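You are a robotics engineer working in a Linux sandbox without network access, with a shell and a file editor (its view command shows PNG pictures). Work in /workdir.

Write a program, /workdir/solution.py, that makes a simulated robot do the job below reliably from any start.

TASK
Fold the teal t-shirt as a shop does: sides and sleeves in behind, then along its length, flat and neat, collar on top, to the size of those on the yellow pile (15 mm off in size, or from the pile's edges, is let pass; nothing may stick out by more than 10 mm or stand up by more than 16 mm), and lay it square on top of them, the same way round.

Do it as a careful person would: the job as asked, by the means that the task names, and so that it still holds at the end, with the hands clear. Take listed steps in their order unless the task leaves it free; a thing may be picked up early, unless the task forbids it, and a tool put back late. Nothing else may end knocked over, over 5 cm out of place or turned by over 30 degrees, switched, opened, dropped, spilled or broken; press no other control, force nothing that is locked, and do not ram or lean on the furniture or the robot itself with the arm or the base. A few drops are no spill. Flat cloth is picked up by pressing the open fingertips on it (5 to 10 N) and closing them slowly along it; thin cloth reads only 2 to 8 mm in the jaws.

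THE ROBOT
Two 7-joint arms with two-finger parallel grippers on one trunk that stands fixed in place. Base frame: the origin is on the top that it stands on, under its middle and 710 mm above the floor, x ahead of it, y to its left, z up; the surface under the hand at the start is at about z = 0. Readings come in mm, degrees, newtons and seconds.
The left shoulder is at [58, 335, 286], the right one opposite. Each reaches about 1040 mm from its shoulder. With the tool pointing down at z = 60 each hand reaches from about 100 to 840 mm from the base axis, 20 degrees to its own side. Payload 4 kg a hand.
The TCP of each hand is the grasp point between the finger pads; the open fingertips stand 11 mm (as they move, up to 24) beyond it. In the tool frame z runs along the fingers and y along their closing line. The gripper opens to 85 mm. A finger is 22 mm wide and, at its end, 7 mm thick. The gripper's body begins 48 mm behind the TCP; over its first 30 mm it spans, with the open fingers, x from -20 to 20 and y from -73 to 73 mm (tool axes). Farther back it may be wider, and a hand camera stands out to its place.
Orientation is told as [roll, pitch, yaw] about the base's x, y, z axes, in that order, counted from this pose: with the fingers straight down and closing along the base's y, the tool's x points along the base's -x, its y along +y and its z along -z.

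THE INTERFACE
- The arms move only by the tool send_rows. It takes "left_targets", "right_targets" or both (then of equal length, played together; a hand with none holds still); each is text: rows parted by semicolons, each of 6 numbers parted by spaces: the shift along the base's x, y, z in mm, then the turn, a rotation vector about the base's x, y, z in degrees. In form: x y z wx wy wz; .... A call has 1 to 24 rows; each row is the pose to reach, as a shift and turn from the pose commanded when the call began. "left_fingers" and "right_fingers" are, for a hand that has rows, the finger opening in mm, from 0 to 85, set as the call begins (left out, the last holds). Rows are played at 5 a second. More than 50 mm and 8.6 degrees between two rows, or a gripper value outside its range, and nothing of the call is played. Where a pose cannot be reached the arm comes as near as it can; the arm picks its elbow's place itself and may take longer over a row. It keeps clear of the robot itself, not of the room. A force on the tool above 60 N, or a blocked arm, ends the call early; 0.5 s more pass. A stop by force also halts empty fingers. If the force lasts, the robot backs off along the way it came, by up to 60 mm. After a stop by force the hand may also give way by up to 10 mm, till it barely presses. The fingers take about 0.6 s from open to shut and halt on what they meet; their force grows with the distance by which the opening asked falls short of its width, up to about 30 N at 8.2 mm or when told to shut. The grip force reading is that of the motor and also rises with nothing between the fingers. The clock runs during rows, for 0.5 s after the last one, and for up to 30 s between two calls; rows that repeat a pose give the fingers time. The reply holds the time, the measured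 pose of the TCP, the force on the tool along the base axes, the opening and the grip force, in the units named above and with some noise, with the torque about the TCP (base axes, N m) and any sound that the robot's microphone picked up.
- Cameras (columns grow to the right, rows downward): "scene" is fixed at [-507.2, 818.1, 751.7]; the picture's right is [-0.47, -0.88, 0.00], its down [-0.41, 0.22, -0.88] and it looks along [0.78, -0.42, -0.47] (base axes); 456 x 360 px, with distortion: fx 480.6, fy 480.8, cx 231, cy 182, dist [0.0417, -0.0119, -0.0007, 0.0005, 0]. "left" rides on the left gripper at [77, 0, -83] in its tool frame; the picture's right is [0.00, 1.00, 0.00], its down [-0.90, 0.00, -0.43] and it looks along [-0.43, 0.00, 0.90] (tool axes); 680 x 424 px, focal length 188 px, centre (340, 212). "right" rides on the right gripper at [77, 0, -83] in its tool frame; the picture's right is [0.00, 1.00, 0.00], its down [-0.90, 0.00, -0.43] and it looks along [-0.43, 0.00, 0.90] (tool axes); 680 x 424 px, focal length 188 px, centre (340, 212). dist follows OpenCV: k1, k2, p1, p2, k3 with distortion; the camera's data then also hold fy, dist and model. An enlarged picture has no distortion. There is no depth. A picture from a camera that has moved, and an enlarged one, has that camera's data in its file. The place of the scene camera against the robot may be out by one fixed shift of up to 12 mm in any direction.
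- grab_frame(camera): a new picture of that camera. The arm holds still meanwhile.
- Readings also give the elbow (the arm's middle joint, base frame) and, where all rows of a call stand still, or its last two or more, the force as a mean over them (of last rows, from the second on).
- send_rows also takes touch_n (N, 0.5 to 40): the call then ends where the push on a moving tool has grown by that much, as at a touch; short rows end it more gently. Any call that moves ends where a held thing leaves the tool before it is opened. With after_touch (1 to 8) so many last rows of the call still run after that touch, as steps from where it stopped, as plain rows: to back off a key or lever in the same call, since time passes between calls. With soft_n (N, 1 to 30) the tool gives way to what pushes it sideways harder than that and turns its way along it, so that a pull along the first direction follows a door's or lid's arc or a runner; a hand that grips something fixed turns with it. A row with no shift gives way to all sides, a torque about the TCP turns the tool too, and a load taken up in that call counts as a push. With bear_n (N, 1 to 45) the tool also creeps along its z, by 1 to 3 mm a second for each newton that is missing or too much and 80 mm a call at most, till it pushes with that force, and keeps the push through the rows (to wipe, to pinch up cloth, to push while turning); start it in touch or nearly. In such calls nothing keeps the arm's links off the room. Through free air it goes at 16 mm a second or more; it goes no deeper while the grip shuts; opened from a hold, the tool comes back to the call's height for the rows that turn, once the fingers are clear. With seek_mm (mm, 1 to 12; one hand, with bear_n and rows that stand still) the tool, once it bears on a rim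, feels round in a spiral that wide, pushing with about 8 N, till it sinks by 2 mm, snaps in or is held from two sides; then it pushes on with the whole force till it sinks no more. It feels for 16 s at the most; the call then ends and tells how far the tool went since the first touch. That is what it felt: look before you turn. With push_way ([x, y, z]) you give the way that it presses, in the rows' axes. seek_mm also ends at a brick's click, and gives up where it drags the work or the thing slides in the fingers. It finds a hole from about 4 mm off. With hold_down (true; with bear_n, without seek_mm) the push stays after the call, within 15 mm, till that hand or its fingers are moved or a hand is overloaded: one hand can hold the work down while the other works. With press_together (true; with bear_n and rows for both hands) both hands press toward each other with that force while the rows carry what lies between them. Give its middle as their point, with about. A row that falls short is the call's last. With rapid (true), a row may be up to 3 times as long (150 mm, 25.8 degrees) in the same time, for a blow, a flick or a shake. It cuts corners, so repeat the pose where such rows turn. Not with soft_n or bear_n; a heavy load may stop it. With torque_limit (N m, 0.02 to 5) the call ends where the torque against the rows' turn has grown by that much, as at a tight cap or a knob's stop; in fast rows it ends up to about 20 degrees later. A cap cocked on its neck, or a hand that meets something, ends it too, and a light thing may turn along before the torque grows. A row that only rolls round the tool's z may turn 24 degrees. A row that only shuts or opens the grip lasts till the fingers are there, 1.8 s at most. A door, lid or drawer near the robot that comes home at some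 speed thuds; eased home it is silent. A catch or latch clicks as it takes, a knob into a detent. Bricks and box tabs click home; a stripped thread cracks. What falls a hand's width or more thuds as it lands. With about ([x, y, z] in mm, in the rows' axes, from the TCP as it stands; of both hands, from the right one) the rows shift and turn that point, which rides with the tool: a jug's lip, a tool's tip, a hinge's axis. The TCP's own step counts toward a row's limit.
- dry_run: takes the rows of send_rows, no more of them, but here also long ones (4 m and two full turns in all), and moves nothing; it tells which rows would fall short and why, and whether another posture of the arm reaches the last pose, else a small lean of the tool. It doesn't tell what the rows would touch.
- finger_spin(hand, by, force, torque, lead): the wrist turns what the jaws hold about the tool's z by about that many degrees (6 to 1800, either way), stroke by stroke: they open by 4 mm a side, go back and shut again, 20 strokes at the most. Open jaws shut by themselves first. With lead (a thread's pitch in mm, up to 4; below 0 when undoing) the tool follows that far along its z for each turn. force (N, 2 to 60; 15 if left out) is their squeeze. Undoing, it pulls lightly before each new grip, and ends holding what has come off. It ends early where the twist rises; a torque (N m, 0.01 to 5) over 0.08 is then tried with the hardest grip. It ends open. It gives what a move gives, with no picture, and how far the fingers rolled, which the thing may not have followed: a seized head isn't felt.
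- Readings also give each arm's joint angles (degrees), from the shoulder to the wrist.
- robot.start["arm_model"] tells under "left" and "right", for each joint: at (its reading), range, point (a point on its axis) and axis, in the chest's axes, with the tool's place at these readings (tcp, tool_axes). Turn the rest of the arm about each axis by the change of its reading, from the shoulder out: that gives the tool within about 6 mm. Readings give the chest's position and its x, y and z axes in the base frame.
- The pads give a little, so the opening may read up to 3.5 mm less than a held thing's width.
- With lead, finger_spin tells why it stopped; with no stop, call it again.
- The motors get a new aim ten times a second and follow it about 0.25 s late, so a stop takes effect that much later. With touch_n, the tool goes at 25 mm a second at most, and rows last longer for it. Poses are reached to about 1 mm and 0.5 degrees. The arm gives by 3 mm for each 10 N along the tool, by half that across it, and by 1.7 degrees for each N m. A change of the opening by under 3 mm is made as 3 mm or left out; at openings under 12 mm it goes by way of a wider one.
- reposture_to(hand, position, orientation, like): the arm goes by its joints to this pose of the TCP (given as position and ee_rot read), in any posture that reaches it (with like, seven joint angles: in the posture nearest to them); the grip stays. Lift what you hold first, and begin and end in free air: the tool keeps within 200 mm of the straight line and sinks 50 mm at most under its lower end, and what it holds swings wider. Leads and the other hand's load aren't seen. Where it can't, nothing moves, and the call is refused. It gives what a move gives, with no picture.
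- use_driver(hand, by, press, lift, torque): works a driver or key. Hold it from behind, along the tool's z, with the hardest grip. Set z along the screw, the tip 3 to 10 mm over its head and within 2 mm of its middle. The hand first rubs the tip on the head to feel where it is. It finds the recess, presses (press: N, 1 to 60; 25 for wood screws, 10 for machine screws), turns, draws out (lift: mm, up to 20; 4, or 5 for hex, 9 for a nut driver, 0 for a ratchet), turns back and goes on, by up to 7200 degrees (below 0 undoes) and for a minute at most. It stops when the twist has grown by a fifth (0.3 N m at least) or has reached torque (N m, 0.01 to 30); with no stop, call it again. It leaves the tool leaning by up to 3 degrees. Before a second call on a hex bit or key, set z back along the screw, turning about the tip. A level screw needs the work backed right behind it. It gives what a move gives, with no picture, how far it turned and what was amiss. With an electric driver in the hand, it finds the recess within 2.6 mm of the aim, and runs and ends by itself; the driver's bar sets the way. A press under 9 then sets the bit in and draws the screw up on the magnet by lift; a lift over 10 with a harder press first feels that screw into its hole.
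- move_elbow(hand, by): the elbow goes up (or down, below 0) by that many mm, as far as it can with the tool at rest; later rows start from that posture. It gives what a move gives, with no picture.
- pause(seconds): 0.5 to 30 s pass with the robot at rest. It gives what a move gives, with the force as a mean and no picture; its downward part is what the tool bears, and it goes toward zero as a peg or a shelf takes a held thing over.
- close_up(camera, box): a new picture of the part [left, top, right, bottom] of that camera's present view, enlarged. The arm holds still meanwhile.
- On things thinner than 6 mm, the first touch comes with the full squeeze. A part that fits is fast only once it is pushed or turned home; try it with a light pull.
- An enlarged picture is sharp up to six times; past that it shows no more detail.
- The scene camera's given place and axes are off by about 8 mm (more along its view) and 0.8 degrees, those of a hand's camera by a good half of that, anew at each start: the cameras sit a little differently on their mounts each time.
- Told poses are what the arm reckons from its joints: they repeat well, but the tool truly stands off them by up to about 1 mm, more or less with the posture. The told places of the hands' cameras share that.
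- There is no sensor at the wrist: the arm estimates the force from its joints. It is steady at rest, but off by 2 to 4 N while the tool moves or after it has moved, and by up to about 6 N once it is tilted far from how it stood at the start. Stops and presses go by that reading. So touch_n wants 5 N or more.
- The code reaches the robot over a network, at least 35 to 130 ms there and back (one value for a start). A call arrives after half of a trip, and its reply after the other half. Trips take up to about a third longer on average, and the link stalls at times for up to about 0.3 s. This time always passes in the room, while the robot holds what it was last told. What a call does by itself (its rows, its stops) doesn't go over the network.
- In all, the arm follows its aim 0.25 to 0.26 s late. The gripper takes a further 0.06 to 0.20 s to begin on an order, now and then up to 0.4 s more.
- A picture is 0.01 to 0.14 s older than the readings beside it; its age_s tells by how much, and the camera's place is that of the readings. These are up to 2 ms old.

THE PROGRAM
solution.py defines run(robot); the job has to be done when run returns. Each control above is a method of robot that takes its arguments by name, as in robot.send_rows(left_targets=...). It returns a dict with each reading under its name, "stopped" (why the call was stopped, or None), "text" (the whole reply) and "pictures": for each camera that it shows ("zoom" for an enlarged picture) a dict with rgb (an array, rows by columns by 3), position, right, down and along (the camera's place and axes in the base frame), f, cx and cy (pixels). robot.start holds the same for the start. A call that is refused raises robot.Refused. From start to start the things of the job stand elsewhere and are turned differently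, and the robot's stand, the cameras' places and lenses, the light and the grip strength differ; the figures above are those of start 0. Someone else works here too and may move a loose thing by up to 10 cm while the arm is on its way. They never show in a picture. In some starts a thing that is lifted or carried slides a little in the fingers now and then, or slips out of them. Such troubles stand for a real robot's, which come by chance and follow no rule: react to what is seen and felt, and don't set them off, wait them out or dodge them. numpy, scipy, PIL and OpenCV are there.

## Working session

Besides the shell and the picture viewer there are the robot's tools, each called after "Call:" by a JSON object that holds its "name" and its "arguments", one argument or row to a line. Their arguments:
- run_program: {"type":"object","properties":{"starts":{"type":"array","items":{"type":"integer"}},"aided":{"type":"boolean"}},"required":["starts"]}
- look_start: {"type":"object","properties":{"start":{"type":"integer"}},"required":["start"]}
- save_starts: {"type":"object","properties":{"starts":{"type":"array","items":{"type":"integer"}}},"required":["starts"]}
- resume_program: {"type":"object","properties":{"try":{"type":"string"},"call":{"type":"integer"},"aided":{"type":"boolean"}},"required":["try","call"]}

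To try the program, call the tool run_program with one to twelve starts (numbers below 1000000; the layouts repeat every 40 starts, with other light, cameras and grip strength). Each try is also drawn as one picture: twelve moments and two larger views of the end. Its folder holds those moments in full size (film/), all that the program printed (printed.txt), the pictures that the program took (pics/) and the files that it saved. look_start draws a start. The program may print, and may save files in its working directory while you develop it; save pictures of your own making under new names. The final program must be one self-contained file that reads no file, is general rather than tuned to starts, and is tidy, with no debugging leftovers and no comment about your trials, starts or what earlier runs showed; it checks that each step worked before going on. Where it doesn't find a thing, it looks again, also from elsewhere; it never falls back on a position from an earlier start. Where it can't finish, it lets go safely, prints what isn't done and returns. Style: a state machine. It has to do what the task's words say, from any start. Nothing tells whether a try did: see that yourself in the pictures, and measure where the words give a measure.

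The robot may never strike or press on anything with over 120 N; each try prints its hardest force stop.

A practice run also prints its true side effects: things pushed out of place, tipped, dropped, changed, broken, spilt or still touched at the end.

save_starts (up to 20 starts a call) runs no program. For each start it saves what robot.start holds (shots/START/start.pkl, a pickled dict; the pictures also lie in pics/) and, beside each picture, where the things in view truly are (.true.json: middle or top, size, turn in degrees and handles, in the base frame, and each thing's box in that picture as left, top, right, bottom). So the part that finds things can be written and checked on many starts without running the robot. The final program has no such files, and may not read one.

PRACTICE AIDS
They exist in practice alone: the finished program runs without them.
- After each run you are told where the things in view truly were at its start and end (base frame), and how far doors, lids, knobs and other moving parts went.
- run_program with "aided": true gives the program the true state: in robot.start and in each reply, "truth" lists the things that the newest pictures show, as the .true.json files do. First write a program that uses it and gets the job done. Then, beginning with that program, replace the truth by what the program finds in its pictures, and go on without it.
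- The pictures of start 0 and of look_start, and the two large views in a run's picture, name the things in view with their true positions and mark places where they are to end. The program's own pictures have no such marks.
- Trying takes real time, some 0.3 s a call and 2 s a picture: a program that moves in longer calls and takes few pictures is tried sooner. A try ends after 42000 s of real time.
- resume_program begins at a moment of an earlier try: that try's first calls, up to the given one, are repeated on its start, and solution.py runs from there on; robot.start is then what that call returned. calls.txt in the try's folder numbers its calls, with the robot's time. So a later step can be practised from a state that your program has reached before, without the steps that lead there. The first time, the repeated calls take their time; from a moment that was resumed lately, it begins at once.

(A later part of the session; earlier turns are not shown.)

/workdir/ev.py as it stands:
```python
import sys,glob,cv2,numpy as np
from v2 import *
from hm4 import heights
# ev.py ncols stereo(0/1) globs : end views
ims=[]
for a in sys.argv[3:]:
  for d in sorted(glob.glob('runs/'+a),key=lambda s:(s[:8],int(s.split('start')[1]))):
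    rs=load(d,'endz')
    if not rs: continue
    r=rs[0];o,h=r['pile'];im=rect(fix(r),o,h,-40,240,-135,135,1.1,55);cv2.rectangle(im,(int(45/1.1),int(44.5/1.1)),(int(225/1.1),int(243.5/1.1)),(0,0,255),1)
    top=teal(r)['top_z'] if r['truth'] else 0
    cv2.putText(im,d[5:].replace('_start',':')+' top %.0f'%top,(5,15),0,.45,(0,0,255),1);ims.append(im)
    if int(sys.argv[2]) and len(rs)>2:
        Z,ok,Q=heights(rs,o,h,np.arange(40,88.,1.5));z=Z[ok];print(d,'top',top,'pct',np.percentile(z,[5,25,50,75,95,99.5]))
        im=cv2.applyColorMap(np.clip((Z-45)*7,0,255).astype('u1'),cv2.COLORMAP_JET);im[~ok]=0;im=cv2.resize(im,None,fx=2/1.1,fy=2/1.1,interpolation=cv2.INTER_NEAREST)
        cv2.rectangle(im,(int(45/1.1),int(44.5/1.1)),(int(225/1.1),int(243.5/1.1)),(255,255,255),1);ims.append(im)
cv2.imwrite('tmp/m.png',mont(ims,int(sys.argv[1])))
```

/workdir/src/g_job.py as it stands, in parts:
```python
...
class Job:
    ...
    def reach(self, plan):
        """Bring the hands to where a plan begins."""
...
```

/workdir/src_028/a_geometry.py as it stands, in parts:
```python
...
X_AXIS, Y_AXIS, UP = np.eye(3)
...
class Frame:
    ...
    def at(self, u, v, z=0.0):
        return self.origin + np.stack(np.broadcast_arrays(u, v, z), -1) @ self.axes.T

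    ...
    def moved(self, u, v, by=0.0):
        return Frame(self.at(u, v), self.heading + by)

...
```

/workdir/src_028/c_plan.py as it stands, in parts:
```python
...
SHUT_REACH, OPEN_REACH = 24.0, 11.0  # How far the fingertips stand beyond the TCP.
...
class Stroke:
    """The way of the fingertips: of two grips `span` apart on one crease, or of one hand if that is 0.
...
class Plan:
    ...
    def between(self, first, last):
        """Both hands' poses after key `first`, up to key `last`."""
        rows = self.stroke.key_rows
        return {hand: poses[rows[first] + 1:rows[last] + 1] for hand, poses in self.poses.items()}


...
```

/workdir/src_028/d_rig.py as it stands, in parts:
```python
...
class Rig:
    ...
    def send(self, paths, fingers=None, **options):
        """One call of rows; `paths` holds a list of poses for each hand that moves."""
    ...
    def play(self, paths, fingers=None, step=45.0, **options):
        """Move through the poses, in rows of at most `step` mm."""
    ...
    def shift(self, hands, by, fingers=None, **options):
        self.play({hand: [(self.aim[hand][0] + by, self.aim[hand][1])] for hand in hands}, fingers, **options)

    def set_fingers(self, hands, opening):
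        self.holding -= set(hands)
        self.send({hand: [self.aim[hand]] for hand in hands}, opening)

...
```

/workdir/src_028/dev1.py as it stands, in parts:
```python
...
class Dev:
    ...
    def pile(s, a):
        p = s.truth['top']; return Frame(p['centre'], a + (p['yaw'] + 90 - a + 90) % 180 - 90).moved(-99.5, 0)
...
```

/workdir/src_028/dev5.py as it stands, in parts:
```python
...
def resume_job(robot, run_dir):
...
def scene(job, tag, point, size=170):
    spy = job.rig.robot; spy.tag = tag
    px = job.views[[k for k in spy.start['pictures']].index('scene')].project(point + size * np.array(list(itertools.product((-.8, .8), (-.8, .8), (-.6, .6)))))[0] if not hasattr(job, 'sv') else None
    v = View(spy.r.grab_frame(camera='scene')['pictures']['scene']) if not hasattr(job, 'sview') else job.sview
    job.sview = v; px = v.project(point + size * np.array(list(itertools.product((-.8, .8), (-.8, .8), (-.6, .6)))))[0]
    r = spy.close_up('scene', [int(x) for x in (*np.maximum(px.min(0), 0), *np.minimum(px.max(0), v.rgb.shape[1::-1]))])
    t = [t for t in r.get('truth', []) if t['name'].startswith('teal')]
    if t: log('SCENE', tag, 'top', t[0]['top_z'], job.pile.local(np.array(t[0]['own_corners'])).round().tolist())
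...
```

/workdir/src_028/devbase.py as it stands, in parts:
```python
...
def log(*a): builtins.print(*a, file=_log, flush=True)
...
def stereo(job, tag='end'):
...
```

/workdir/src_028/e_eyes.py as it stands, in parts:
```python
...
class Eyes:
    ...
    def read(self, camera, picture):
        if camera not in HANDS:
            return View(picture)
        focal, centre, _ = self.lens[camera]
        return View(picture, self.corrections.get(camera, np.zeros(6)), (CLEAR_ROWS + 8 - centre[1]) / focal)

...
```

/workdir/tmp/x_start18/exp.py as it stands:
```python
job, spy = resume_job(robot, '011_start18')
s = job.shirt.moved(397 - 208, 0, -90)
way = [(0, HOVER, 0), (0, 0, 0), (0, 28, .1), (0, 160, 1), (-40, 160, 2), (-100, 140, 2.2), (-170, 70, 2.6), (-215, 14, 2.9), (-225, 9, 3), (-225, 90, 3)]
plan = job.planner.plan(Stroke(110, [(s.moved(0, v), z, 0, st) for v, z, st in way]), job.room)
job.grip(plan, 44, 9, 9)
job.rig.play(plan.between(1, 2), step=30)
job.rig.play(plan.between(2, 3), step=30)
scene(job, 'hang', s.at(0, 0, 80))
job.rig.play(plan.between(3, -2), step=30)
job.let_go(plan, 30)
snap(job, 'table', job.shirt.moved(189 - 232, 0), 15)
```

Call:
{"name": "run_program", "arguments": {
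  "starts": [1044,1053,1063,1066,1075,1076,1078,1060,1062,1079,1071,1073],
  "aided": true
}}

```text
start 1044: the program ran to its end; ended at 218 s after 80 calls; force stops 0; side effects: none; picture: runs/029_start1044/film.png
truly, at the start (base frame, mm): teal t-shirt middle [380.0, 262.0, 2.0], its own corners (two of the hem, then the upper outer ends) [[167.0, 401.0, 2.0], [184.0, 100.0, 3.0], [494.0, 38.0, 3.0], [467.0, 498.0, 3.0]], the middle of its top edge [560.0, 272.0, 2.0], 100% lying open; yellow shampoo bar box middle [330.0, -93.0, 15.0], turned -93.0 degrees; green curl butter jar middle [240.0, -100.0, 21.0], turned -97.0 degrees; purple scalp oil box middle [410.0, -160.0, 17.0], turned -88.0 degrees; folded yellow t-shirt middle [226.0, 637.0, 30.0], turned -106.0 degrees; silver edge balm tin middle [310.0, -185.0, 14.0], turned -81.0 degrees; folded yellow t-shirt middle [218.0, 643.0, 10.0], turned -109.0 degrees; pink hair mask jar middle [220.0, -185.0, 21.0], turned -86.0 degrees
truly, at the end (base frame, mm): teal t-shirt middle [218.0, 636.0, 54.0], its own corners (two of the hem, then the upper outer ends) [[324.0, 649.0, 48.0], [293.0, 577.0, 50.0], [283.0, 631.0, 46.0], [247.0, 588.0, 61.0]], the middle of its top edge [310.0, 619.0, 50.0], 27% lying open; folded yellow t-shirt middle [226.0, 637.0, 30.0], turned -106.0 degrees; folded yellow t-shirt middle [218.0, 643.0, 10.0], turned -109.0 degrees
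The teal shirt lies folded on the yellow pile.

start 1053: the program ran to its end; ended at 224 s after 80 calls; force stops 0; side effects: none; picture: runs/029_start1053/film.png
truly, at the start (base frame, mm): teal t-shirt middle [334.0, 141.0, 2.0], its own corners (two of the hem, then the upper outer ends) [[120.0, 279.0, 2.0], [138.0, -21.0, 2.0], [448.0, -83.0, 3.0], [421.0, 377.0, 3.0]], the middle of its top edge [514.0, 152.0, 2.0], 100% lying open; yellow shampoo bar box middle [280.0, -193.0, 15.0], turned -93.0 degrees; purple scalp oil box middle [360.0, -260.0, 17.0], turned -88.0 degrees; green curl butter jar middle [190.0, -200.0, 21.0], turned -97.0 degrees; folded yellow t-shirt middle [166.0, 530.0, 30.0], turned -89.0 degrees; folded yellow t-shirt middle [161.0, 534.0, 10.0], turned -92.0 degrees; silver edge balm tin middle [260.0, -285.0, 14.0], turned -81.0 degrees; pink hair mask jar middle [170.0, -285.0, 21.0], turned -86.0 degrees
truly, at the end (base frame, mm): teal t-shirt middle [167.0, 526.0, 54.0], its own corners (two of the hem, then the upper outer ends) [[265.0, 562.0, 46.0], [261.0, 508.0, 48.0], [221.0, 570.0, 50.0], [192.0, 472.0, 58.0]], the middle of its top edge [256.0, 529.0, 49.0], 25% lying open; folded yellow t-shirt middle [166.0, 530.0, 30.0], turned -89.0 degrees; folded yellow t-shirt middle [161.0, 534.0, 10.0], turned -92.0 degrees; window handle middle [749.0, 256.0, 367.0], turned to 0.0 degrees (shut 0.0, open 90.0)
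truly, parts that move: window handle turns from 0 (shut) to 90 (open) degrees: 0 at the start, 0 to 0 on the way, 0 at the end
The teal shirt lies folded on the yellow pile.

start 1063: the program ran to its end; ended at 238 s after 76 calls; force stops 0; side effects: none; picture: runs/029_start1063/film.png
truly, at the start (base frame, mm): teal t-shirt middle [289.0, 7.0, 2.0], its own corners (two of the hem, then the upper outer ends) [[44.0, -63.0, 2.0], [282.0, -248.0, 2.0], [532.0, -54.0, 3.0], [168.0, 227.0, 3.0]], the middle of its top edge [399.0, 149.0, 2.0], 100% lying open; window handle middle [489.0, 357.0, 367.0], turned to 0.0 degrees (shut 0.0, open 90.0); yellow shampoo bar box middle [476.0, -292.0, 15.0], turned -48.0 degrees; purple scalp oil box middle [580.0, -283.0, 17.0], turned -43.0 degrees; green curl butter jar middle [417.0, -361.0, 21.0], turned -52.0 degrees; silver edge balm tin middle [527.0, -371.0, 14.0], turned -36.0 degrees; pink hair mask jar middle [463.0, -435.0, 21.0], turned -41.0 degrees; brown carton left top flap middle [696.0, -421.0, 10.0], turned to 0.0 degrees (shut 90.0, open 0.0)
truly, at the end (base frame, mm): teal t-shirt middle [-78.0, 144.0, 52.0], its own corners (two of the hem, then the upper outer ends) [[-57.0, 250.0, 47.0], [10.0, 183.0, 47.0], [-50.0, 211.0, 46.0], [-18.0, 144.0, 55.0]], the middle of its top edge [-15.0, 215.0, 44.0], 28% lying open; folded yellow t-shirt middle [-81.0, 149.0, 30.0], turned -42.0 degrees; folded yellow t-shirt middle [-88.0, 148.0, 10.0], turned -44.0 degrees
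truly, parts that move: window handle turns from 0 (shut) to 90 (open) degrees: 0 at the start, 0 to 0 on the way, 0 at the end; brown carton left top flap turns from 90 (shut) to 0 (open) degrees: 0 at the start, 0 to 0 on the way, 0 at the end
Not done: the folded shirt is 15 mm off the pile's edges.

start 1066: the program ran to its end; ended at 227 s after 79 calls; force stops 0; side effects: none; picture: runs/029_start1066/film.png
truly, at the start (base frame, mm): teal t-shirt middle [350.0, 248.0, 2.0], its own corners (two of the hem, then the upper outer ends) [[132.0, 379.0, 2.0], [160.0, 80.0, 3.0], [472.0, 28.0, 3.0], [429.0, 487.0, 3.0]], the middle of its top edge [529.0, 265.0, 2.0], 100% lying open; yellow shampoo bar box middle [330.0, -93.0, 15.0], turned -93.0 degrees; green curl butter jar middle [240.0, -100.0, 21.0], turned -97.0 degrees; purple scalp oil box middle [410.0, -160.0, 17.0], turned -88.0 degrees; silver edge balm tin middle [310.0, -185.0, 14.0], turned -81.0 degrees; pink hair mask jar middle [220.0, -185.0, 21.0], turned -86.0 degrees; folded yellow t-shirt middle [154.0, 593.0, 30.0], turned -104.0 degrees; folded yellow t-shirt middle [146.0, 599.0, 10.0], turned -107.0 degrees
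truly, at the end (base frame, mm): teal t-shirt middle [147.0, 590.0, 54.0], its own corners (two of the hem, then the upper outer ends) [[247.0, 593.0, 50.0], [229.0, 555.0, 53.0], [215.0, 596.0, 51.0], [173.0, 549.0, 61.0]], the middle of its top edge [238.0, 572.0, 51.0], 27% lying open; folded yellow t-shirt middle [154.0, 593.0, 30.0], turned -104.0 degrees; folded yellow t-shirt middle [146.0, 599.0, 10.0], turned -107.0 degrees
The teal shirt lies folded on the yellow pile.

start 1075: the program ran to its end; ended at 229 s after 80 calls; force stops 0; side effects: none; picture: runs/029_start1075/film.png
truly, at the start (base frame, mm): teal t-shirt middle [352.0, 197.0, 2.0], its own corners (two of the hem, then the upper outer ends) [[136.0, 332.0, 2.0], [159.0, 32.0, 3.0], [470.0, -24.0, 3.0], [435.0, 435.0, 3.0]], the middle of its top edge [531.0, 211.0, 2.0], 100% lying open; yellow shampoo bar box middle [330.0, -143.0, 15.0], turned -93.0 degrees; green curl butter jar middle [240.0, -150.0, 21.0], turned -97.0 degrees; folded yellow t-shirt middle [227.0, 554.0, 30.0], turned -118.0 degrees; purple scalp oil box middle [410.0, -210.0, 17.0], turned -88.0 degrees; folded yellow t-shirt middle [218.0, 562.0, 10.0], turned -121.0 degrees; silver edge balm tin middle [310.0, -235.0, 14.0], turned -81.0 degrees; pink hair mask jar middle [220.0, -235.0, 21.0], turned -86.0 degrees
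truly, at the end (base frame, mm): teal t-shirt middle [219.0, 554.0, 54.0], its own corners (two of the hem, then the upper outer ends) [[326.0, 542.0, 48.0], [293.0, 486.0, 50.0], [278.0, 572.0, 50.0], [206.0, 504.0, 59.0]], the middle of its top edge [302.0, 514.0, 52.0], 26% lying open; folded yellow t-shirt middle [227.0, 554.0, 30.0], turned -118.0 degrees; folded yellow t-shirt middle [218.0, 562.0, 10.0], turned -121.0 degrees
The teal shirt lies folded on the yellow pile.

start 1076: the program ran to its end; ended at 245 s after 84 calls; force stops 0; side effects: none; picture: runs/029_start1076/film.png
truly, at the start (base frame, mm): teal t-shirt middle [331.0, 178.0, 2.0], its own corners (two of the hem, then the upper outer ends) [[150.0, 357.0, 2.0], [106.0, 59.0, 3.0], [398.0, -64.0, 3.0], [464.0, 392.0, 3.0]], the middle of its top edge [509.0, 152.0, 2.0], 100% lying open; yellow shampoo bar box middle [280.0, -143.0, 15.0], turned -93.0 degrees; purple scalp oil box middle [360.0, -210.0, 17.0], turned -88.0 degrees; green curl butter jar middle [190.0, -150.0, 21.0], turned -97.0 degrees; folded yellow t-shirt middle [128.0, 516.0, 30.0], turned -82.0 degrees; silver edge balm tin middle [260.0, -235.0, 14.0], turned -81.0 degrees; folded yellow t-shirt middle [121.0, 523.0, 10.0], turned -85.0 degrees; pink hair mask jar middle [170.0, -235.0, 21.0], turned -86.0 degrees
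truly, at the end (base frame, mm): teal t-shirt middle [121.0, 510.0, 54.0], its own corners (two of the hem, then the upper outer ends) [[217.0, 560.0, 47.0], [218.0, 490.0, 49.0], [172.0, 504.0, 46.0], [143.0, 470.0, 53.0]], the middle of its top edge [213.0, 527.0, 48.0], 25% lying open; folded yellow t-shirt middle [127.0, 516.0, 30.0], turned -82.0 degrees; folded yellow t-shirt middle [121.0, 523.0, 10.0], turned -85.0 degrees
truly, parts that move: window handle turns from 0 (shut) to 90 (open) degrees: 0 at the start, 0 to 0 on the way, 0 at the end
The teal shirt lies folded on the yellow pile.

start 1078: the program ran to its end; ended at 230 s after 79 calls; force stops 0; side effects: none; picture: runs/029_start1078/film.png
truly, at the start (base frame, mm): teal t-shirt middle [360.0, 199.0, 2.0], its own corners (two of the hem, then the upper outer ends) [[134.0, 315.0, 2.0], [181.0, 18.0, 2.0], [495.0, -13.0, 3.0], [424.0, 442.0, 3.0]], the middle of its top edge [538.0, 227.0, 2.0], 100% lying open; yellow shampoo bar box middle [330.0, -143.0, 15.0], turned -93.0 degrees; green curl butter jar middle [240.0, -150.0, 21.0], turned -97.0 degrees; purple scalp oil box middle [410.0, -210.0, 17.0], turned -88.0 degrees; silver edge balm tin middle [310.0, -235.0, 14.0], turned -81.0 degrees; folded yellow t-shirt middle [168.0, 534.0, 30.0], turned -114.0 degrees; pink hair mask jar middle [220.0, -235.0, 21.0], turned -86.0 degrees; folded yellow t-shirt middle [160.0, 540.0, 10.0], turned -116.0 degrees
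truly, at the end (base frame, mm): teal t-shirt middle [156.0, 534.0, 53.0], its own corners (two of the hem, then the upper outer ends) [[266.0, 527.0, 53.0], [232.0, 474.0, 49.0], [220.0, 556.0, 53.0], [143.0, 496.0, 53.0]], the middle of its top edge [242.0, 497.0, 51.0], 26% lying open; folded yellow t-shirt middle [168.0, 534.0, 30.0], turned -114.0 degrees; folded yellow t-shirt middle [160.0, 540.0, 10.0], turned -116.0 degrees
truly, parts that move: brown carton left top flap turns from 90 (shut) to 0 (open) degrees: 0 at the start, 0 to 0 on the way, 0 at the end; brown carton left wall turns from 90 (shut) to 0 (open) degrees: 2 at the start, 2 to 2 on the way, 2 at the end; brown carton front top flap turns from 90 (shut) to 0 (open) degrees: 0 at the start, 0 to 0 on the way, 0 at the end
The teal shirt lies folded on the yellow pile.

start 1060: the program ran to its end; ended at 239 s after 85 calls; force stops 0; side effects: none; picture: runs/029_start1060/film.png
truly, at the start (base frame, mm): teal t-shirt middle [262.0, -28.0, 2.0], its own corners (two of the hem, then the upper outer ends) [[20.0, -106.0, 2.0], [264.0, -282.0, 2.0], [508.0, -81.0, 3.0], [135.0, 189.0, 3.0]], the middle of its top edge [368.0, 118.0, 2.0], 100% lying open; window handle middle [489.0, 357.0, 367.0], turned to 0.0 degrees (shut 0.0, open 90.0); yellow shampoo bar box middle [476.0, -292.0, 15.0], turned -48.0 degrees; purple scalp oil box middle [580.0, -283.0, 17.0], turned -43.0 degrees; green curl butter jar middle [417.0, -361.0, 21.0], turned -52.0 degrees; silver edge balm tin middle [527.0, -371.0, 14.0], turned -36.0 degrees; pink hair mask jar middle [463.0, -435.0, 21.0], turned -41.0 degrees
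truly, at the end (base frame, mm): teal t-shirt middle [-62.0, 184.0, 56.0], its own corners (two of the hem, then the upper outer ends) [[-30.0, 277.0, 52.0], [6.0, 234.0, 51.0], [-56.0, 240.0, 57.0], [-8.0, 179.0, 62.0]], the middle of its top edge [-22.0, 268.0, 54.0], 26% lying open; folded yellow t-shirt middle [-58.0, 190.0, 30.0], turned -33.0 degrees; folded yellow t-shirt middle [-68.0, 190.0, 10.0], turned -36.0 degrees; window handle middle [489.0, 357.0, 367.0], turned to 0.0 degrees (shut 0.0, open 90.0)
truly, parts that move: window handle turns from 0 (shut) to 90 (open) degrees: 0 at the start, 0 to 0 on the way, 0 at the end
The teal shirt lies folded on the yellow pile.

start 1062: the program ran to its end; ended at 207 s after 82 calls; force stops 0; side effects: none; picture: runs/029_start1062/film.png
truly, at the start (base frame, mm): teal t-shirt middle [400.0, 190.0, 2.0], its own corners (two of the hem, then the upper outer ends) [[174.0, 307.0, 2.0], [221.0, 9.0, 3.0], [535.0, -22.0, 3.0], [464.0, 433.0, 3.0]], the middle of its top edge [578.0, 217.0, 2.0], 100% lying open; yellow shampoo bar box middle [330.0, -143.0, 15.0], turned -93.0 degrees; folded yellow t-shirt middle [194.0, 557.0, 30.0], turned -116.0 degrees; green curl butter jar middle [240.0, -150.0, 21.0], turned -97.0 degrees; folded yellow t-shirt middle [186.0, 563.0, 10.0], turned -119.0 degrees; purple scalp oil box middle [410.0, -210.0, 17.0], turned -88.0 degrees; silver edge balm tin middle [310.0, -235.0, 14.0], turned -81.0 degrees; pink hair mask jar middle [220.0, -235.0, 21.0], turned -86.0 degrees
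truly, at the end (base frame, mm): teal t-shirt middle [187.0, 560.0, 55.0], its own corners (two of the hem, then the upper outer ends) [[293.0, 551.0, 50.0], [257.0, 510.0, 56.0], [255.0, 570.0, 51.0], [205.0, 517.0, 55.0]], the middle of its top edge [274.0, 521.0, 52.0], 26% lying open; folded yellow t-shirt middle [194.0, 557.0, 30.0], turned -116.0 degrees; folded yellow t-shirt middle [186.0, 563.0, 10.0], turned -119.0 degrees
truly, parts that move: brown carton left bottom flap turns from 90 (shut) to 0 (open) degrees: 0 at the start, 0 to 0 on the way, 0 at the end
The teal shirt lies folded on the yellow pile.

start 1079: the program ran to its end; ended at 220 s after 78 calls; force stops 0; side effects: none; picture: runs/029_start1079/film.png
truly, at the start (base frame, mm): teal t-shirt middle [395.0, 282.0, 2.0], its own corners (two of the hem, then the upper outer ends) [[165.0, 391.0, 2.0], [222.0, 96.0, 3.0], [537.0, 75.0, 3.0], [451.0, 527.0, 3.0]], the middle of its top edge [572.0, 315.0, 2.0], 100% lying open; yellow shampoo bar box middle [330.0, -43.0, 15.0], turned -93.0 degrees; purple scalp oil box middle [410.0, -110.0, 17.0], turned -88.0 degrees; green curl butter jar middle [240.0, -50.0, 21.0], turned -97.0 degrees; silver edge balm tin middle [310.0, -135.0, 14.0], turned -81.0 degrees; pink hair mask jar middle [220.0, -135.0, 21.0], turned -86.0 degrees; brown carton left top flap middle [395.0, -290.0, 10.0], turned to 0.0 degrees (shut 90.0, open 0.0); brown carton left wall middle [310.0, -290.0, 10.0], turned to 2.0 degrees (shut 90.0, open 0.0); folded yellow t-shirt middle [253.0, 681.0, 30.0], turned -100.0 degrees; folded yellow t-shirt middle [246.0, 687.0, 10.0], turned -102.0 degrees; brown carton left bottom flap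 middle [225.0, -290.0, 10.0], turned to 0.0 degrees (shut 90.0, open 0.0); brown carton front top flap middle [399.0, -320.0, 4.0], turned to 0.0 degrees (shut 90.0, open 0.0); brown carton middle [310.0, -320.0, 4.0], turned -90.0 degrees
truly, at the end (base frame, mm): teal t-shirt middle [249.0, 680.0, 54.0], its own corners (two of the hem, then the upper outer ends) [[346.0, 686.0, 51.0], [330.0, 635.0, 53.0], [319.0, 688.0, 55.0], [276.0, 621.0, 63.0]], the middle of its top edge [343.0, 666.0, 53.0], 26% lying open; folded yellow t-shirt middle [253.0, 681.0, 30.0], turned -100.0 degrees; folded yellow t-shirt middle [246.0, 687.0, 10.0], turned -102.0 degrees
truly, parts that move: brown carton left top flap turns from 90 (shut) to 0 (open) degrees: 0 at the start, 0 to 0 on the way, 0 at the end; brown carton left wall turns from 90 (shut) to 0 (open) degrees: 2 at the start, 2 to 2 on the way, 2 at the end; brown carton left bottom flap turns from 90 (shut) to 0 (open) degrees: 0 at the start, 0 to 0 on the way, 0 at the end; brown carton front top flap turns from 90 (shut) to 0 (open) degrees: 0 at the start, 0 to 0 on the way, 0 at the end; window handle turns from 0 (shut) to 90 (open) degrees: 0 at the start, 0 to 0 on the way, 0 at the end
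The teal shirt lies folded on the yellow pile.

start 1071: the program ran to its end; ended at 226 s after 80 calls; force stops 0; side effects: none; picture: runs/029_start1071/film.png
truly, at the start (base frame, mm): teal t-shirt middle [338.0, 252.0, 2.0], its own corners (two of the hem, then the upper outer ends) [[130.0, 399.0, 2.0], [136.0, 98.0, 2.0], [443.0, 24.0, 3.0], [434.0, 484.0, 3.0]], the middle of its top edge [518.0, 255.0, 2.0], 100% lying open; yellow shampoo bar box middle [330.0, -93.0, 15.0], turned -93.0 degrees; green curl butter jar middle [240.0, -100.0, 21.0], turned -97.0 degrees; purple scalp oil box middle [410.0, -160.0, 17.0], turned -88.0 degrees; silver edge balm tin middle [310.0, -185.0, 14.0], turned -81.0 degrees; folded yellow t-shirt middle [166.0, 595.0, 30.0], turned -61.0 degrees; pink hair mask jar middle [220.0, -185.0, 21.0], turned -86.0 degrees; folded yellow t-shirt middle [157.0, 596.0, 10.0], turned -64.0 degrees
truly, at the end (base frame, mm): teal t-shirt middle [168.0, 589.0, 52.0], its own corners (two of the hem, then the upper outer ends) [[229.0, 680.0, 48.0], [258.0, 612.0, 49.0], [226.0, 631.0, 46.0], [212.0, 586.0, 54.0]], the middle of its top edge [248.0, 633.0, 49.0], 27% lying open; folded yellow t-shirt middle [166.0, 595.0, 30.0], turned -61.0 degrees; folded yellow t-shirt middle [157.0, 596.0, 10.0], turned -64.0 degrees
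truly, parts that move: brown carton left bottom flap turns from 90 (shut) to 0 (open) degrees: 0 at the start, 0 to 0 on the way, 0 at the end; brown carton left wall turns from 90 (shut) to 0 (open) degrees: 2 at the start, 2 to 2 on the way, 2 at the end
Not done: the folded shirt is 21 mm off the pile's edges.

start 1073: the program ran to its end; ended at 231 s after 81 calls; force stops 0; side effects: none; picture: runs/029_start1073/film.png
truly, at the start (base frame, mm): teal t-shirt middle [408.0, 294.0, 2.0], its own corners (two of the hem, then the upper outer ends) [[202.0, 443.0, 2.0], [204.0, 142.0, 2.0], [511.0, 65.0, 3.0], [507.0, 525.0, 3.0]], the middle of its top edge [588.0, 295.0, 2.0], 100% lying open; yellow shampoo bar box middle [330.0, -43.0, 15.0], turned -93.0 degrees; green curl butter jar middle [240.0, -50.0, 21.0], turned -97.0 degrees; purple scalp oil box middle [410.0, -110.0, 17.0], turned -88.0 degrees; silver edge balm tin middle [310.0, -135.0, 14.0], turned -81.0 degrees; pink hair mask jar middle [220.0, -135.0, 21.0], turned -86.0 degrees; folded yellow t-shirt middle [175.0, 650.0, 30.0], turned -67.0 degrees; folded yellow t-shirt middle [167.0, 656.0, 10.0], turned -69.0 degrees
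truly, at the end (base frame, mm): teal t-shirt middle [171.0, 649.0, 53.0], its own corners (two of the hem, then the upper outer ends) [[246.0, 725.0, 48.0], [264.0, 677.0, 52.0], [222.0, 691.0, 48.0], [216.0, 622.0, 55.0]], the middle of its top edge [252.0, 683.0, 56.0], 27% lying open; folded yellow t-shirt middle [175.0, 650.0, 30.0], turned -67.0 degrees; folded yellow t-shirt middle [167.0, 656.0, 10.0], turned -69.0 degrees
truly, parts that move: window handle turns from 0 (shut) to 90 (open) degrees: 0 at the start, 0 to 0 on the way, 0 at the end
The teal shirt lies folded on the yellow pile.
```

```bash
cd /workdir; python rep2.py '029*' 2>&1 | tail -12; cp solution.py tmp/dev_sol.py; ./build.sh g_job.py; python an3.py '029*'
```

```text
1044 jaws 3.5/3.5 3.5/4.3 8.6/7.0 | w [144 155] 2nd 1 [-3, 7, 2, 2] | pitch -6 36 roll 2 -27 | top 74.0
1053 jaws 3.8/3.8 3.5/4.5 7.7/7.3 | w [134 150] 2nd 1 [-11, -1, 8, -5] | pitch -14 28 roll 0 -23 | top 75.0
1060 jaws 3.9/4.3 3.9/4.3 7.4/7.4 | w [154 153] 2nd 1 [-2, -2, 0, -3] | pitch -1 24 roll 3 1 | top 77.0
1062 jaws 3.6/3.6 4.4/3.6 7.1/7.7 | w [141 147] 2nd 1 [0, -4, 0, 0] | pitch -19 24 roll 6 -30 | top 77.0
1063 jaws 4.0/3.2 3.5/3.5 7.7/7.2 | w [148 153] 2nd 1 [-6, 15, 10, -1] | pitch -18 24 roll 2 -39 | top 74.0
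1066 jaws 4.0/4.0 3.6/4.0 8.0/8.4 | w [152 155] 2nd 1 [-2, 6, 4, -2] | pitch -12 30 roll 6 -34 | top 76.0
1071 jaws 3.6/3.9 3.1/2.9 8.8/7.5 | w [141 151] 2nd 1 [-1, 21, 4, -1] | pitch 0 30 roll 0 6 | top 75.0
1073 jaws 3.5/3.9 3.5/3.5 8.6/6.2 | w [145 150] 2nd 1 [-4, 12, 0, 2] | pitch -1 45 roll 3 17 | top 79.0
1075 jaws 3.6/4.1 3.1/3.1 7.7/6.7 | w [149 156] 2nd 1 [3, -2, 0, -5] | pitch -17 25 roll 7 -25 | top 74.0
1076 jaws 4.0/4.0 3.5/3.5 6.8/7.2 | w [150 157] 2nd 1 [1, 1, 0, -6] | pitch -15 26 roll 4 -37 | top 76.0
1078 jaws 3.6/4.4 3.6/4.0 7.6/8.0 | w [143 150] 2nd 1 [0, 6, 0, -13] | pitch -21 21 roll 4 -37 | top 74.0
1079 jaws 4.0/4.0 4.0/4.0 7.2/6.8 | w [143 153] 2nd 1 [-7, 6, 10, -2] | pitch -2 45 roll 4 -21 | top 73.0
029:1044 s 75 83 flare   9  23 skew   3 mid  77 -76 jaw 8.6 7.0 late 8.2 6.6 w0 p  -6  36 dp  -2   7 r2  -4   2 r3   2 -27 sd 1 0
029:1053 s 72 78 flare  13  13 skew  -2 mid  73 -73 jaw 7.7 7.3 late 7.7 6.6 w0 p -14  28 dp   2   2 r2  -1  10 r3   0 -23 sd 1 0
029:1060 s 73 84 flare   0  19 skew  10 mid  78 -78 jaw 7.4 7.4 late 7.4 6.2 w2 p  -9  21 dp  -2   3 r2  25  53 r3   0 -16 sd 1 0
029:1062 s 71 79 flare  14  14 skew   0 mid  72 -73 jaw 7.1 7.7 late 7.1 6.8 w0 p -19  24 dp   1   0 r2   0 -11 r3   6 -30 sd 1 0
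029:1063 s 75 80 flare  17  23 skew  -5 mid  78 -76 jaw 7.7 7.2 late 7.2 6.7 w1 p -18  24 dp  -5  -4 r2  20  15 r3   2 -39 sd 1 0
029:1066 s 74 83 flare   9  18 skew   1 mid  79 -77 jaw 8.0 8.4 late 8.0 7.6 w0 p -12  30 dp   1   4 r2  -3  -2 r3   6 -34 sd 1 0
029:1071 s 75 77 flare  22  26 skew  -9 mid  73 -75 jaw 8.8 7.5 late 8.1 6.8 w0 p   0  30 dp  -1   8 r2   4  52 r3   0   6 sd 1 0
029:1073 s 73 77 flare  20  24 skew  -1 mid  75 -76 jaw 8.6 6.2 late 7.4 5.9 w0 p  -1  45 dp  -1  12 r2   3  55 r3   3  17 sd 1 0
029:1075 s 74 84 flare   7   6 skew  -4 mid  77 -78 jaw 7.7 6.7 late 7.2 6.5 w0 p -17  25 dp   0   0 r2  -1  -3 r3   7 -25 sd 1 0
029:1076 s 75 85 flare   8   8 skew  -3 mid  79 -78 jaw 6.8 7.2 late 6.8 6.8 w0 p -15  26 dp   1   3 r2   8  14 r3   4 -37 sd 1 0
029:1078 s 72 80 flare   9  13 skew  -8 mid  74 -75 jaw 7.6 8.0 late 7.2 7.2 w0 p -21  21 dp   0  -1 r2   6 -10 r3   4 -37 sd 1 0
029:1079 s 76 82 flare  10  18 skew  -1 mid  76 -75 jaw 7.2 6.8 late 6.8 6.0 w0 p  -2  45 dp   1  11 r2   5  20 r3   4 -21 sd 1 0
```

View /workdir/tmp/m.png

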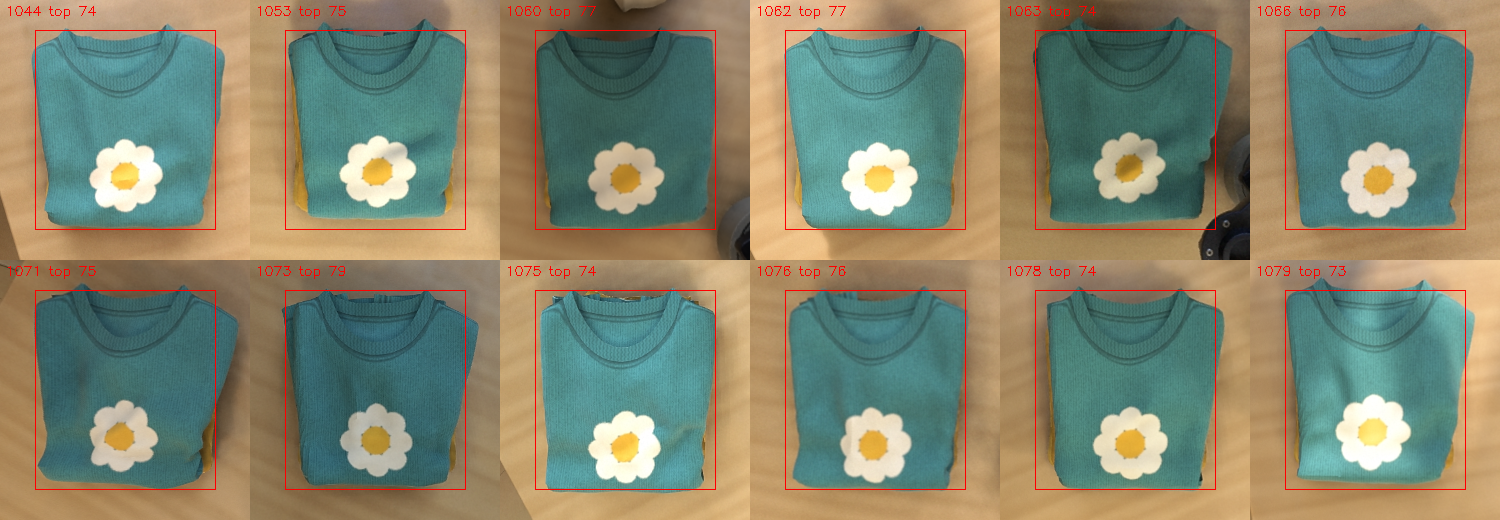

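```bash
cd /workdir; cat src/dev5.py | head -70; grep -il "press\|pat(" src*/dev*.py *.py | head -20; ls; cat runs/029_start1073/calls.txt | tail -22 | cut -c1-160
```

```text
import glob, re, ast
def take_job():
    for f in sorted(glob.glob('/workdir/tmp/queue/*.py')):
        try: os.rename(f, 'exp.py'); return f
        except OSError:
            try:
                os.rename(f, f + '.taken'); open('exp.py', 'w').write(open(f + '.taken').read()); return f
            except OSError: pass
def resume_job(robot, run_dir):
    first = pickle.load(open('/workdir/shots/%d/start.pkl' % (START % 40), 'rb'))
    class R: pass
    r0 = R(); r0.start = first; r0.Refused = robot.Refused
    spy = Spy(r0); job = Job(spy); spy.r = robot; spy.note(robot.start)
    spy.last = job.rig.reading = robot.pause(seconds=0.5); job.rig.aim = {h: job.rig.pose(h) for h in HANDS}
    recs = [pickle.load(open(f, 'rb')) for f in sorted(glob.glob('/workdir/runs/%s/v*.pkl' % run_dir))]
    for r in recs:
        if np.any(r['corr']): job.eyes.corrections[r['hand']] = r['corr']
    job.pile, job.shirt = Frame(*recs[-1]['pile']), Frame(*recs[-1]['shirt'])
    job.known['shirt'] = job.shirt.at(*SHIRT.T), 130
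    job.known['pile'] = job.pile.box(PILE_LOW, PILE_HIGH), 150
    line = [l for l in open('/workdir/runs/%s/log.txt' % run_dir) if l.startswith('plan fold_onto') and 'left' in l and 'right' in l][-1]
    job.style, job.numbers = ast.literal_eval(line[line.index('{'):line.index('}') + 1]), np.array(ast.literal_eval(line[line.rindex('['):]), float)
    instrument(job, spy)
    return job, spy
def scene(job, tag, point, size=170):
    spy = job.rig.robot; spy.tag = tag
    px = job.views[[k for k in spy.start['pictures']].index('scene')].project(point + size * np.array(list(itertools.product((-.8, .8), (-.8, .8), (-.6, .6)))))[0] if not hasattr(job, 'sv') else None
    v = View(spy.r.grab_frame(camera='scene')['pictures']['scene']) if not hasattr(job, 'sview') else job.sview
    job.sview = v; px = v.project(point + size * np.array(list(itertools.product((-.8, .8), (-.8, .8), (-.6, .6)))))[0]
    r = spy.close_up('scene', [int(x) for x in (*np.maximum(px.min(0), 0), *np.minimum(px.max(0), v.rgb.shape[1::-1]))])
    t = [t for t in r.get('truth', []) if t['name'].startswith('teal')]
    if t: log('SCENE', tag, 'top', t[0]['top_z'], job.pile.local(np.array(t[0]['own_corners'])).round().tolist())
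def relay(job, way, lift=0.0, opening=30, after=None, stages=None, numbers={}, shots=(), step=30):
    job.rig.holding = set(HANDS); job.folds = 2
    for k, v in numbers.items(): job.numbers[k] = v
    stroke = length_stroke(job.shirt, job.pile, way)
    if stages: stroke.stage[stroke.key_rows[4]:] = np.interp(np.arange(stroke.key_rows[4], len(stroke.stage)), stroke.key_rows[4:4 + len(stages)], stages)
    plan = job.plan = Plan(job.planner, stroke, job.style, job.numbers, job.room)
    log('WAY', way, lift, opening, stages, numbers, 'trouble', plan.trouble)
    for h, k in (('left', 5), ('right', 11)):
        up = lift * max(0, -job.numbers[k] - 10) * np.clip(plan.stroke.stage - 2, 0, 1)
        plan.poses[h] = [(p + z * UP, a) for (p, a), z in zip(plan.poses[h], up)]
    job.rig.play({h: p[-1:] for h, p in plan.between(3, 4).items()}, step=30); k = 4
    for s in shots:
        if 4 + s > k: job.rig.play(plan.between(k, 4 + s), step=step)
        k = 4 + s; scene(job, 'lay', job.pile.at(150, 0, 110))
    if k < len(plan.stroke.key_rows) - 2: job.rig.play(plan.between(k, -2), step=step)
    if after: after(job, plan)
    else: job.let_go(opening)
    scene(job, 'lay', job.pile.at(110, 0, 60), 130)
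    job.rig.robot.tag = 'check_packet'; job.laid = True; job.check_packet()
    stereo(job)
def run(robot):
    log('JOB', take_job()); exec(open('exp.py').read(), globals(), dict(robot=robot))
def hang(job, tries):
    job.rig.holding = set(HANDS); job.folds = 2; base = job.numbers.copy()
    for dp, ds, dr in tries:
        n = base.copy(); n[2] -= dp; n[8] += dp; n[4] = n[10] = dr
        stroke = length_stroke(job.shirt, job.pile, LAYING_WAYS[0][0]); stroke.span += ds
        plan = Plan(job.planner, stroke, job.style, n, job.room); log('WAY', dp, ds, dr)
        job.rig.play({h: p[-1:] for h, p in plan.between(3, 4).items()}, step=10); job.rig.robot.pause(seconds=0.5)
        scene(job, 'lay', job.pile.at(250, 0, 150), 150)
e5.py
hue.py
solution.py
an.py
an2.py
an3.py
an4.py
big.py
build.sh
e1.py
e2.py
e3.py
e4.py
e5.py
e6.py
ed.py
ev.py
exps
hm.py
hm4.py
hue.py
jw.py
kin.py
lay.py
log.txt
lv.py
mall.sh
mk.sh
mock0.py
mock1.py
mock2.py
mont.py
msum.py
om.py
ortho.py
ov.py
pics
pm.py
pv.py
q.py
rep.py
rep2.py
ring.py
rolls.py
rp.py
runs
sc.py
sel.py
shots
solution.py
src
src_011
src_016
src_020
src_021
src_026
src_028
st.py
start0
su.py
t.py
tips.py
tmp
tp.py
tp2.py
tq.py
tr.py
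ts.py
tv.py
v2.py
vw.py
x1.py
x2.py
x3.py
xlib.py
60 205.1 s grab_frame
61 208.3 s send_rows
62 211.5 s send_rows
63 212.7 s send_rows
64 213.6 s send_rows
65 214.6 s send_rows
66 219.1 s reposture_to
67 223.7 s reposture_to
68 223.8 s grab_frame
69 223.9 s close_up
70 226.8 s reposture_to
71 226.9 s grab_frame
72 227.0 s close_up
73 228.0 s send_rows
74 228.1 s grab_frame
75 228.2 s close_up
76 229.4 s send_rows
77 229.5 s grab_frame
78 229.6 s close_up
79 230.8 s send_rows
80 230.9 s grab_frame
81 231.0 s close_up
```

```bash
cd /workdir; ls exps | head -20; ls tmp/queue | head; cat exps/$(ls exps | tail -1); python ev.py 4 1 '029_start1073' '029_start1062' '029_start1060' '029_start1066' '029_start1076' '029_start1071'
```

```text
a.py
b.py
c.py
job, spy = resume_job(robot, '011_start18')
hang_fold(job, 0, 56, 11, half=200, way=[(205, 215), (205, 190), (190, 160), (90, 56), (32, 14), (22, 9)])
snap(job, 'end', job.pile)
runs/029_start1073 top 79.0 pct [55.  62.5 67.  70.  74.5 76. ]
runs/029_start1062 top 77.0 pct [62.5 70.  71.5 76.  79.  82. ]
runs/029_start1060 top 77.0 pct [64.  68.5 71.5 76.  80.5 80.5]
runs/029_start1066 top 76.0 pct [58.  64.  68.5 71.5 76.  77.5]
runs/029_start1076 top 76.0 pct [57.55 64.   70.   73.   76.   77.5 ]
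runs/029_start1071 top 75.0 pct [56.5 62.5 67.  71.5 74.5 77.5]
```

View /workdir/tmp/m.png

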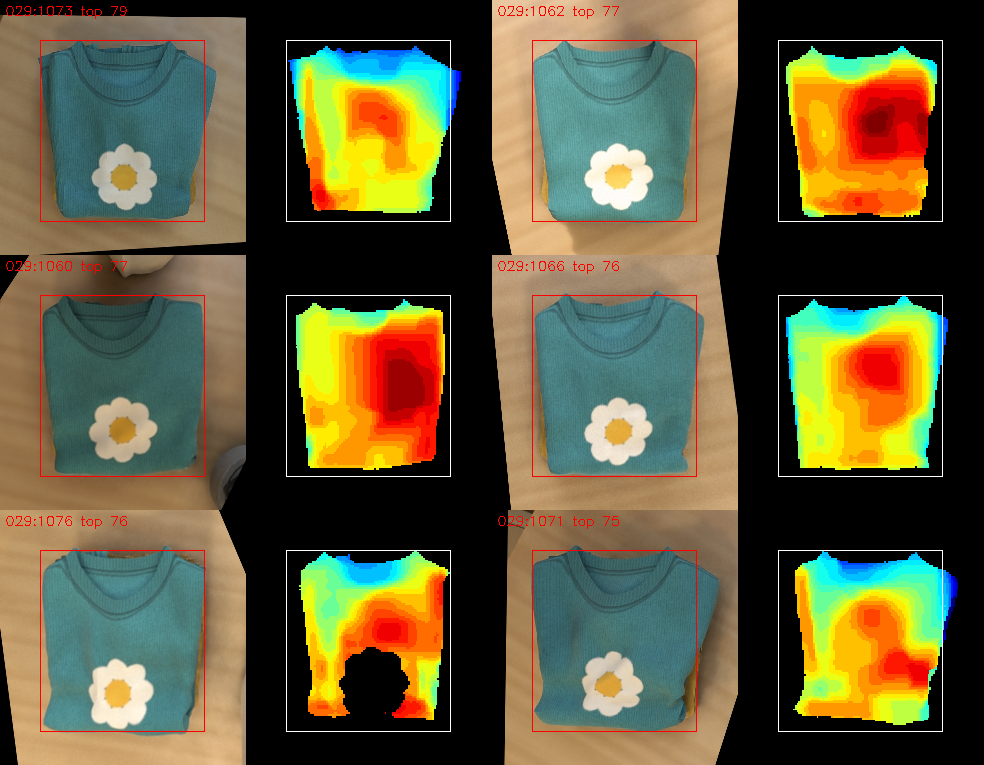

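```bash
cd /workdir; mkdir -p tmp/queue; cat > tmp/queue/a.py <<'E'
job, spy = resume_job(robot, '029_start1062')
rig = job.rig; job.laid = True; job.folds = 3
def pat(spots, heading, opening, force):
    f = job.pile
    keys = [(f.moved(*spots[0], heading), 150, 0, 0)]
    for s in spots: keys += [(f.moved(*s, heading), z, 0, 0) for z in (88, 66, 88)]
    plan = job.planner.plan(Stroke(0, keys, reach=OPEN_REACH), job.room); job.reach(plan)
    (hand,) = plan.poses; rig.set_fingers([hand], opening)
    for i in range(len(spots)):
        rig.play(plan.between(3 * i, 3 * i + 2))
        rig.send({hand: [(rig.aim[hand][0] - d * UP, rig.aim[hand][1]) for d in (2, 4, 4, 4, 4, 4, 4, 4)]}, bear_n=force, push_way=[0, 0, -1])
        rig.play(plan.between(3 * i + 2, 3 * i + 3))
    rig.shift([hand], 70 * UP); job.plan = None
    scene(job, 'lay', job.pile.at(110, 0, 60), 130)
scene(job, 'lay', job.pile.at(110, 0, 60), 130)
pat([(120, -25)], 0, 50, 15)
pat([(90, -30), (140, -30), (25, -20), (25, 30)], 0, 50, 15)
stereo(job)
E
./build.sh g_job.py devbase.py dev5.py; grep -n "grab_frame\|reposture" runs/029_start1062/calls.txt | tail -12
```

```text
52:52 174.4 s grab_frame
53:53 174.5 s grab_frame
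60:60 185.8 s grab_frame
61:61 185.8 s grab_frame
67:67 197.7 s reposture_to
68:68 200.3 s reposture_to
69:69 200.3 s grab_frame
71:71 203.6 s reposture_to
72:72 203.6 s grab_frame
75:75 204.9 s grab_frame
78:78 206.0 s grab_frame
81:81 207.4 s grab_frame
```

Call:
{"name": "resume_program", "arguments": {
  "try": "029_start1062",
  "call": 66,
  "aided": true
}}

```text
start 1062: the program crashed; ended at 195 s after 3 calls; force stops 0; side effects: none; picture: runs/030_start1062/film.png
truly, at the start (base frame, mm): teal t-shirt middle [400.0, 190.0, 2.0], its own corners (two of the hem, then the upper outer ends) [[174.0, 307.0, 2.0], [221.0, 9.0, 3.0], [535.0, -22.0, 3.0], [464.0, 433.0, 3.0]], the middle of its top edge [578.0, 217.0, 2.0], 100% lying open; yellow shampoo bar box middle [330.0, -143.0, 15.0], turned -93.0 degrees; folded yellow t-shirt middle [194.0, 557.0, 30.0], turned -116.0 degrees; green curl butter jar middle [240.0, -150.0, 21.0], turned -97.0 degrees; folded yellow t-shirt middle [186.0, 563.0, 10.0], turned -119.0 degrees; purple scalp oil box middle [410.0, -210.0, 17.0], turned -88.0 degrees; silver edge balm tin middle [310.0, -235.0, 14.0], turned -81.0 degrees; pink hair mask jar middle [220.0, -235.0, 21.0], turned -86.0 degrees
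truly, at the end (base frame, mm): teal t-shirt middle [187.0, 560.0, 55.0], its own corners (two of the hem, then the upper outer ends) [[293.0, 551.0, 50.0], [257.0, 510.0, 56.0], [255.0, 570.0, 51.0], [205.0, 517.0, 55.0]], the middle of its top edge [274.0, 521.0, 52.0], 26% lying open; folded yellow t-shirt middle [194.0, 557.0, 30.0], turned -116.0 degrees; folded yellow t-shirt middle [186.0, 563.0, 10.0], turned -119.0 degrees
truly, parts that move: brown carton left bottom flap turns from 90 (shut) to 0 (open) degrees: 0 at the start, 0 to 0 on the way, 0 at the end
Traceback (most recent call last):
  File "solution.py", line 1332, in run
    log('JOB', take_job()); exec(open('exp.py').read(), globals(), dict(robot=robot))
                            ~~~~^^^^^^^^^^^^^^^^^^^^^^^^^^^^^^^^^^^^^^^^^^^^^^^^^^^^^
  File "<string>", line 16, in <module>
  File "<string>", line 4, in pat
NameError: name 'job' is not defined. Did you mean: 'Job'?
```

```bash
cd /workdir; sed -i "s/exec(open('exp.py').read(), globals(), dict(robot=robot))/exec(open('exp.py').read(), dict(globals(), robot=robot))/" src/dev5.py; ls tmp/queue; cp runs/030_start1062/exp.py tmp/queue/b.py; ./build.sh g_job.py devbase.py dev5.py; ls tmp/queue
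```

```text
b.py
```

Call:
{"name": "resume_program", "arguments": {
  "try": "029_start1062",
  "call": 66,
  "aided": true
}}

```text
start 1062: the program crashed; ended at 208 s after 9 calls; force stops 0; side effects: none; picture: runs/031_start1062/film.png
truly, at the start (base frame, mm): teal t-shirt middle [400.0, 190.0, 2.0], its own corners (two of the hem, then the upper outer ends) [[174.0, 307.0, 2.0], [221.0, 9.0, 3.0], [535.0, -22.0, 3.0], [464.0, 433.0, 3.0]], the middle of its top edge [578.0, 217.0, 2.0], 100% lying open; yellow shampoo bar box middle [330.0, -143.0, 15.0], turned -93.0 degrees; folded yellow t-shirt middle [194.0, 557.0, 30.0], turned -116.0 degrees; green curl butter jar middle [240.0, -150.0, 21.0], turned -97.0 degrees; folded yellow t-shirt middle [186.0, 563.0, 10.0], turned -119.0 degrees; purple scalp oil box middle [410.0, -210.0, 17.0], turned -88.0 degrees; silver edge balm tin middle [310.0, -235.0, 14.0], turned -81.0 degrees; pink hair mask jar middle [220.0, -235.0, 21.0], turned -86.0 degrees
truly, at the end (base frame, mm): teal t-shirt middle [187.0, 560.0, 54.0], its own corners (two of the hem, then the upper outer ends) [[293.0, 551.0, 49.0], [257.0, 508.0, 52.0], [255.0, 570.0, 51.0], [205.0, 515.0, 54.0]], the middle of its top edge [274.0, 520.0, 51.0], 26% lying open; folded yellow t-shirt middle [194.0, 557.0, 30.0], turned -116.0 degrees; folded yellow t-shirt middle [186.0, 563.0, 10.0], turned -119.0 degrees
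Traceback (most recent call last):
  File "solution.py", line 1332, in run
    log('JOB', take_job()); exec(open('exp.py').read(), dict(globals(), robot=robot))
                            ~~~~^^^^^^^^^^^^^^^^^^^^^^^^^^^^^^^^^^^^^^^^^^^^^^^^^^^^^
  File "<string>", line 16, in <module>
  File "<string>", line 12, in pat
  File "solution.py", line 394, in play
    self.send({hand: [path[i] for i in chunk] for hand, path in rows.items()}, fingers, **options)
    ~~~~~~~~~^^^^^^^^^^^^^^^^^^^^^^^^^^^^^^^^^^^^^^^^^^^^^^^^^^^^^^^^^^^^^^^^^^^^^^^^^^^^^^^^^^^^^
  File "solution.py", line 377, in send
    raise Setback(fault)
<run_path>.Setback: stopped in row 1 (left hand): the held thing left the tool; the commanded pose is now the measured one
```

```bash
cd /workdir; grep -v "^   T" runs/031_start1062/log.txt | grep -v " right " | cut -c1-150 | tail -16; python - <<'E'
s=open('/workdir/runs/031_start1062/exp.py').read()
s=s.replace("        rig.play(plan.between(3 * i + 2, 3 * i + 3))","        try: rig.play(plan.between(3 * i + 2, 3 * i + 3))\n        except Setback as e: log('SETBACK', e); rig.play(plan.between(3 * i + 2, 3 * i + 3))")
s=s.replace("pat([(90, -30), (140, -30), (25, -20), (25, 30)], 0, 50, 15)","pat([(90, -30), (140, -30), (25, -20), (25, 30)], 0, 80, 15)")
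open('/workdir/tmp/queue/c.py','w').write(s)
E
```

```text
JOB /workdir/tmp/queue/b.py
SCENE lay top 77.0 [[188.0, 40.0, 50.0], [175.0, -13.0, 56.0], [146.0, 39.0, 51.0], [125.0, -31.0, 55.0]]
plan lay trouble 0.0 cost 0.0 {'left': (0, 1)} [-2, 4, 0, 0, 0, 0, 0, 0, 0, -1, 0, 0, 1, 1]
post t=199.1 real 16 
     left [157.7, 636.6, 156.4] [6.0, -17.9, -118.9] F [0.3, -0.3, -1.0] op 29.9 J [-75.5, 26.8, -1.7, 105.7, -1.2, 66.3, 12.6]
post t=202.8 real 24 
     left [204.0, 524.0, 162.2] [-0.1, -3.5, 152.9] F [-0.3, 1.9, -1.3] op 29.9 J [-55.7, 5.0, -6.9, 133.2, 6.0, 42.7, 71.6]
rows t=203.8 real 26 
     left [204.0, 524.0, 162.1] [-0.1, -3.5, 152.9] F [-0.3, 1.9, -1.3] op 50.0 J [-55.7, 5.0, -6.9, 133.2, 5.9, 42.7, 71.6]
rows t=204.9 real 40 
     left [203.1, 523.7, 77.3] [-0.1, -3.5, 152.9] F [0.5, 0.5, -0.6] op 50.0 J [-49.0, 19.4, 0.5, 141.2, 9.5, 20.4, 67.7]
rows t=207.1 real 109 
     left [203.9, 524.1, 69.0] [-0.4, -3.4, 153.0] F [-1.0, 1.3, 14.8] op 51.7 J [-48.6, 21.1, 1.0, 141.9, 10.0, 17.7, 67.0]
rows t=208.0 real 138 stopped in row 1 (left hand): the held thing left the tool; the commanded pose is now the measured one
     left [203.2, 523.7, 102.6] [-0.2, -3.5, 152.9] F [0.0, 0.7, -0.8] op 50.0 J [-50.3, 14.4, -1.1, 139.3, 8.2, 27.2, 69.0]
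```

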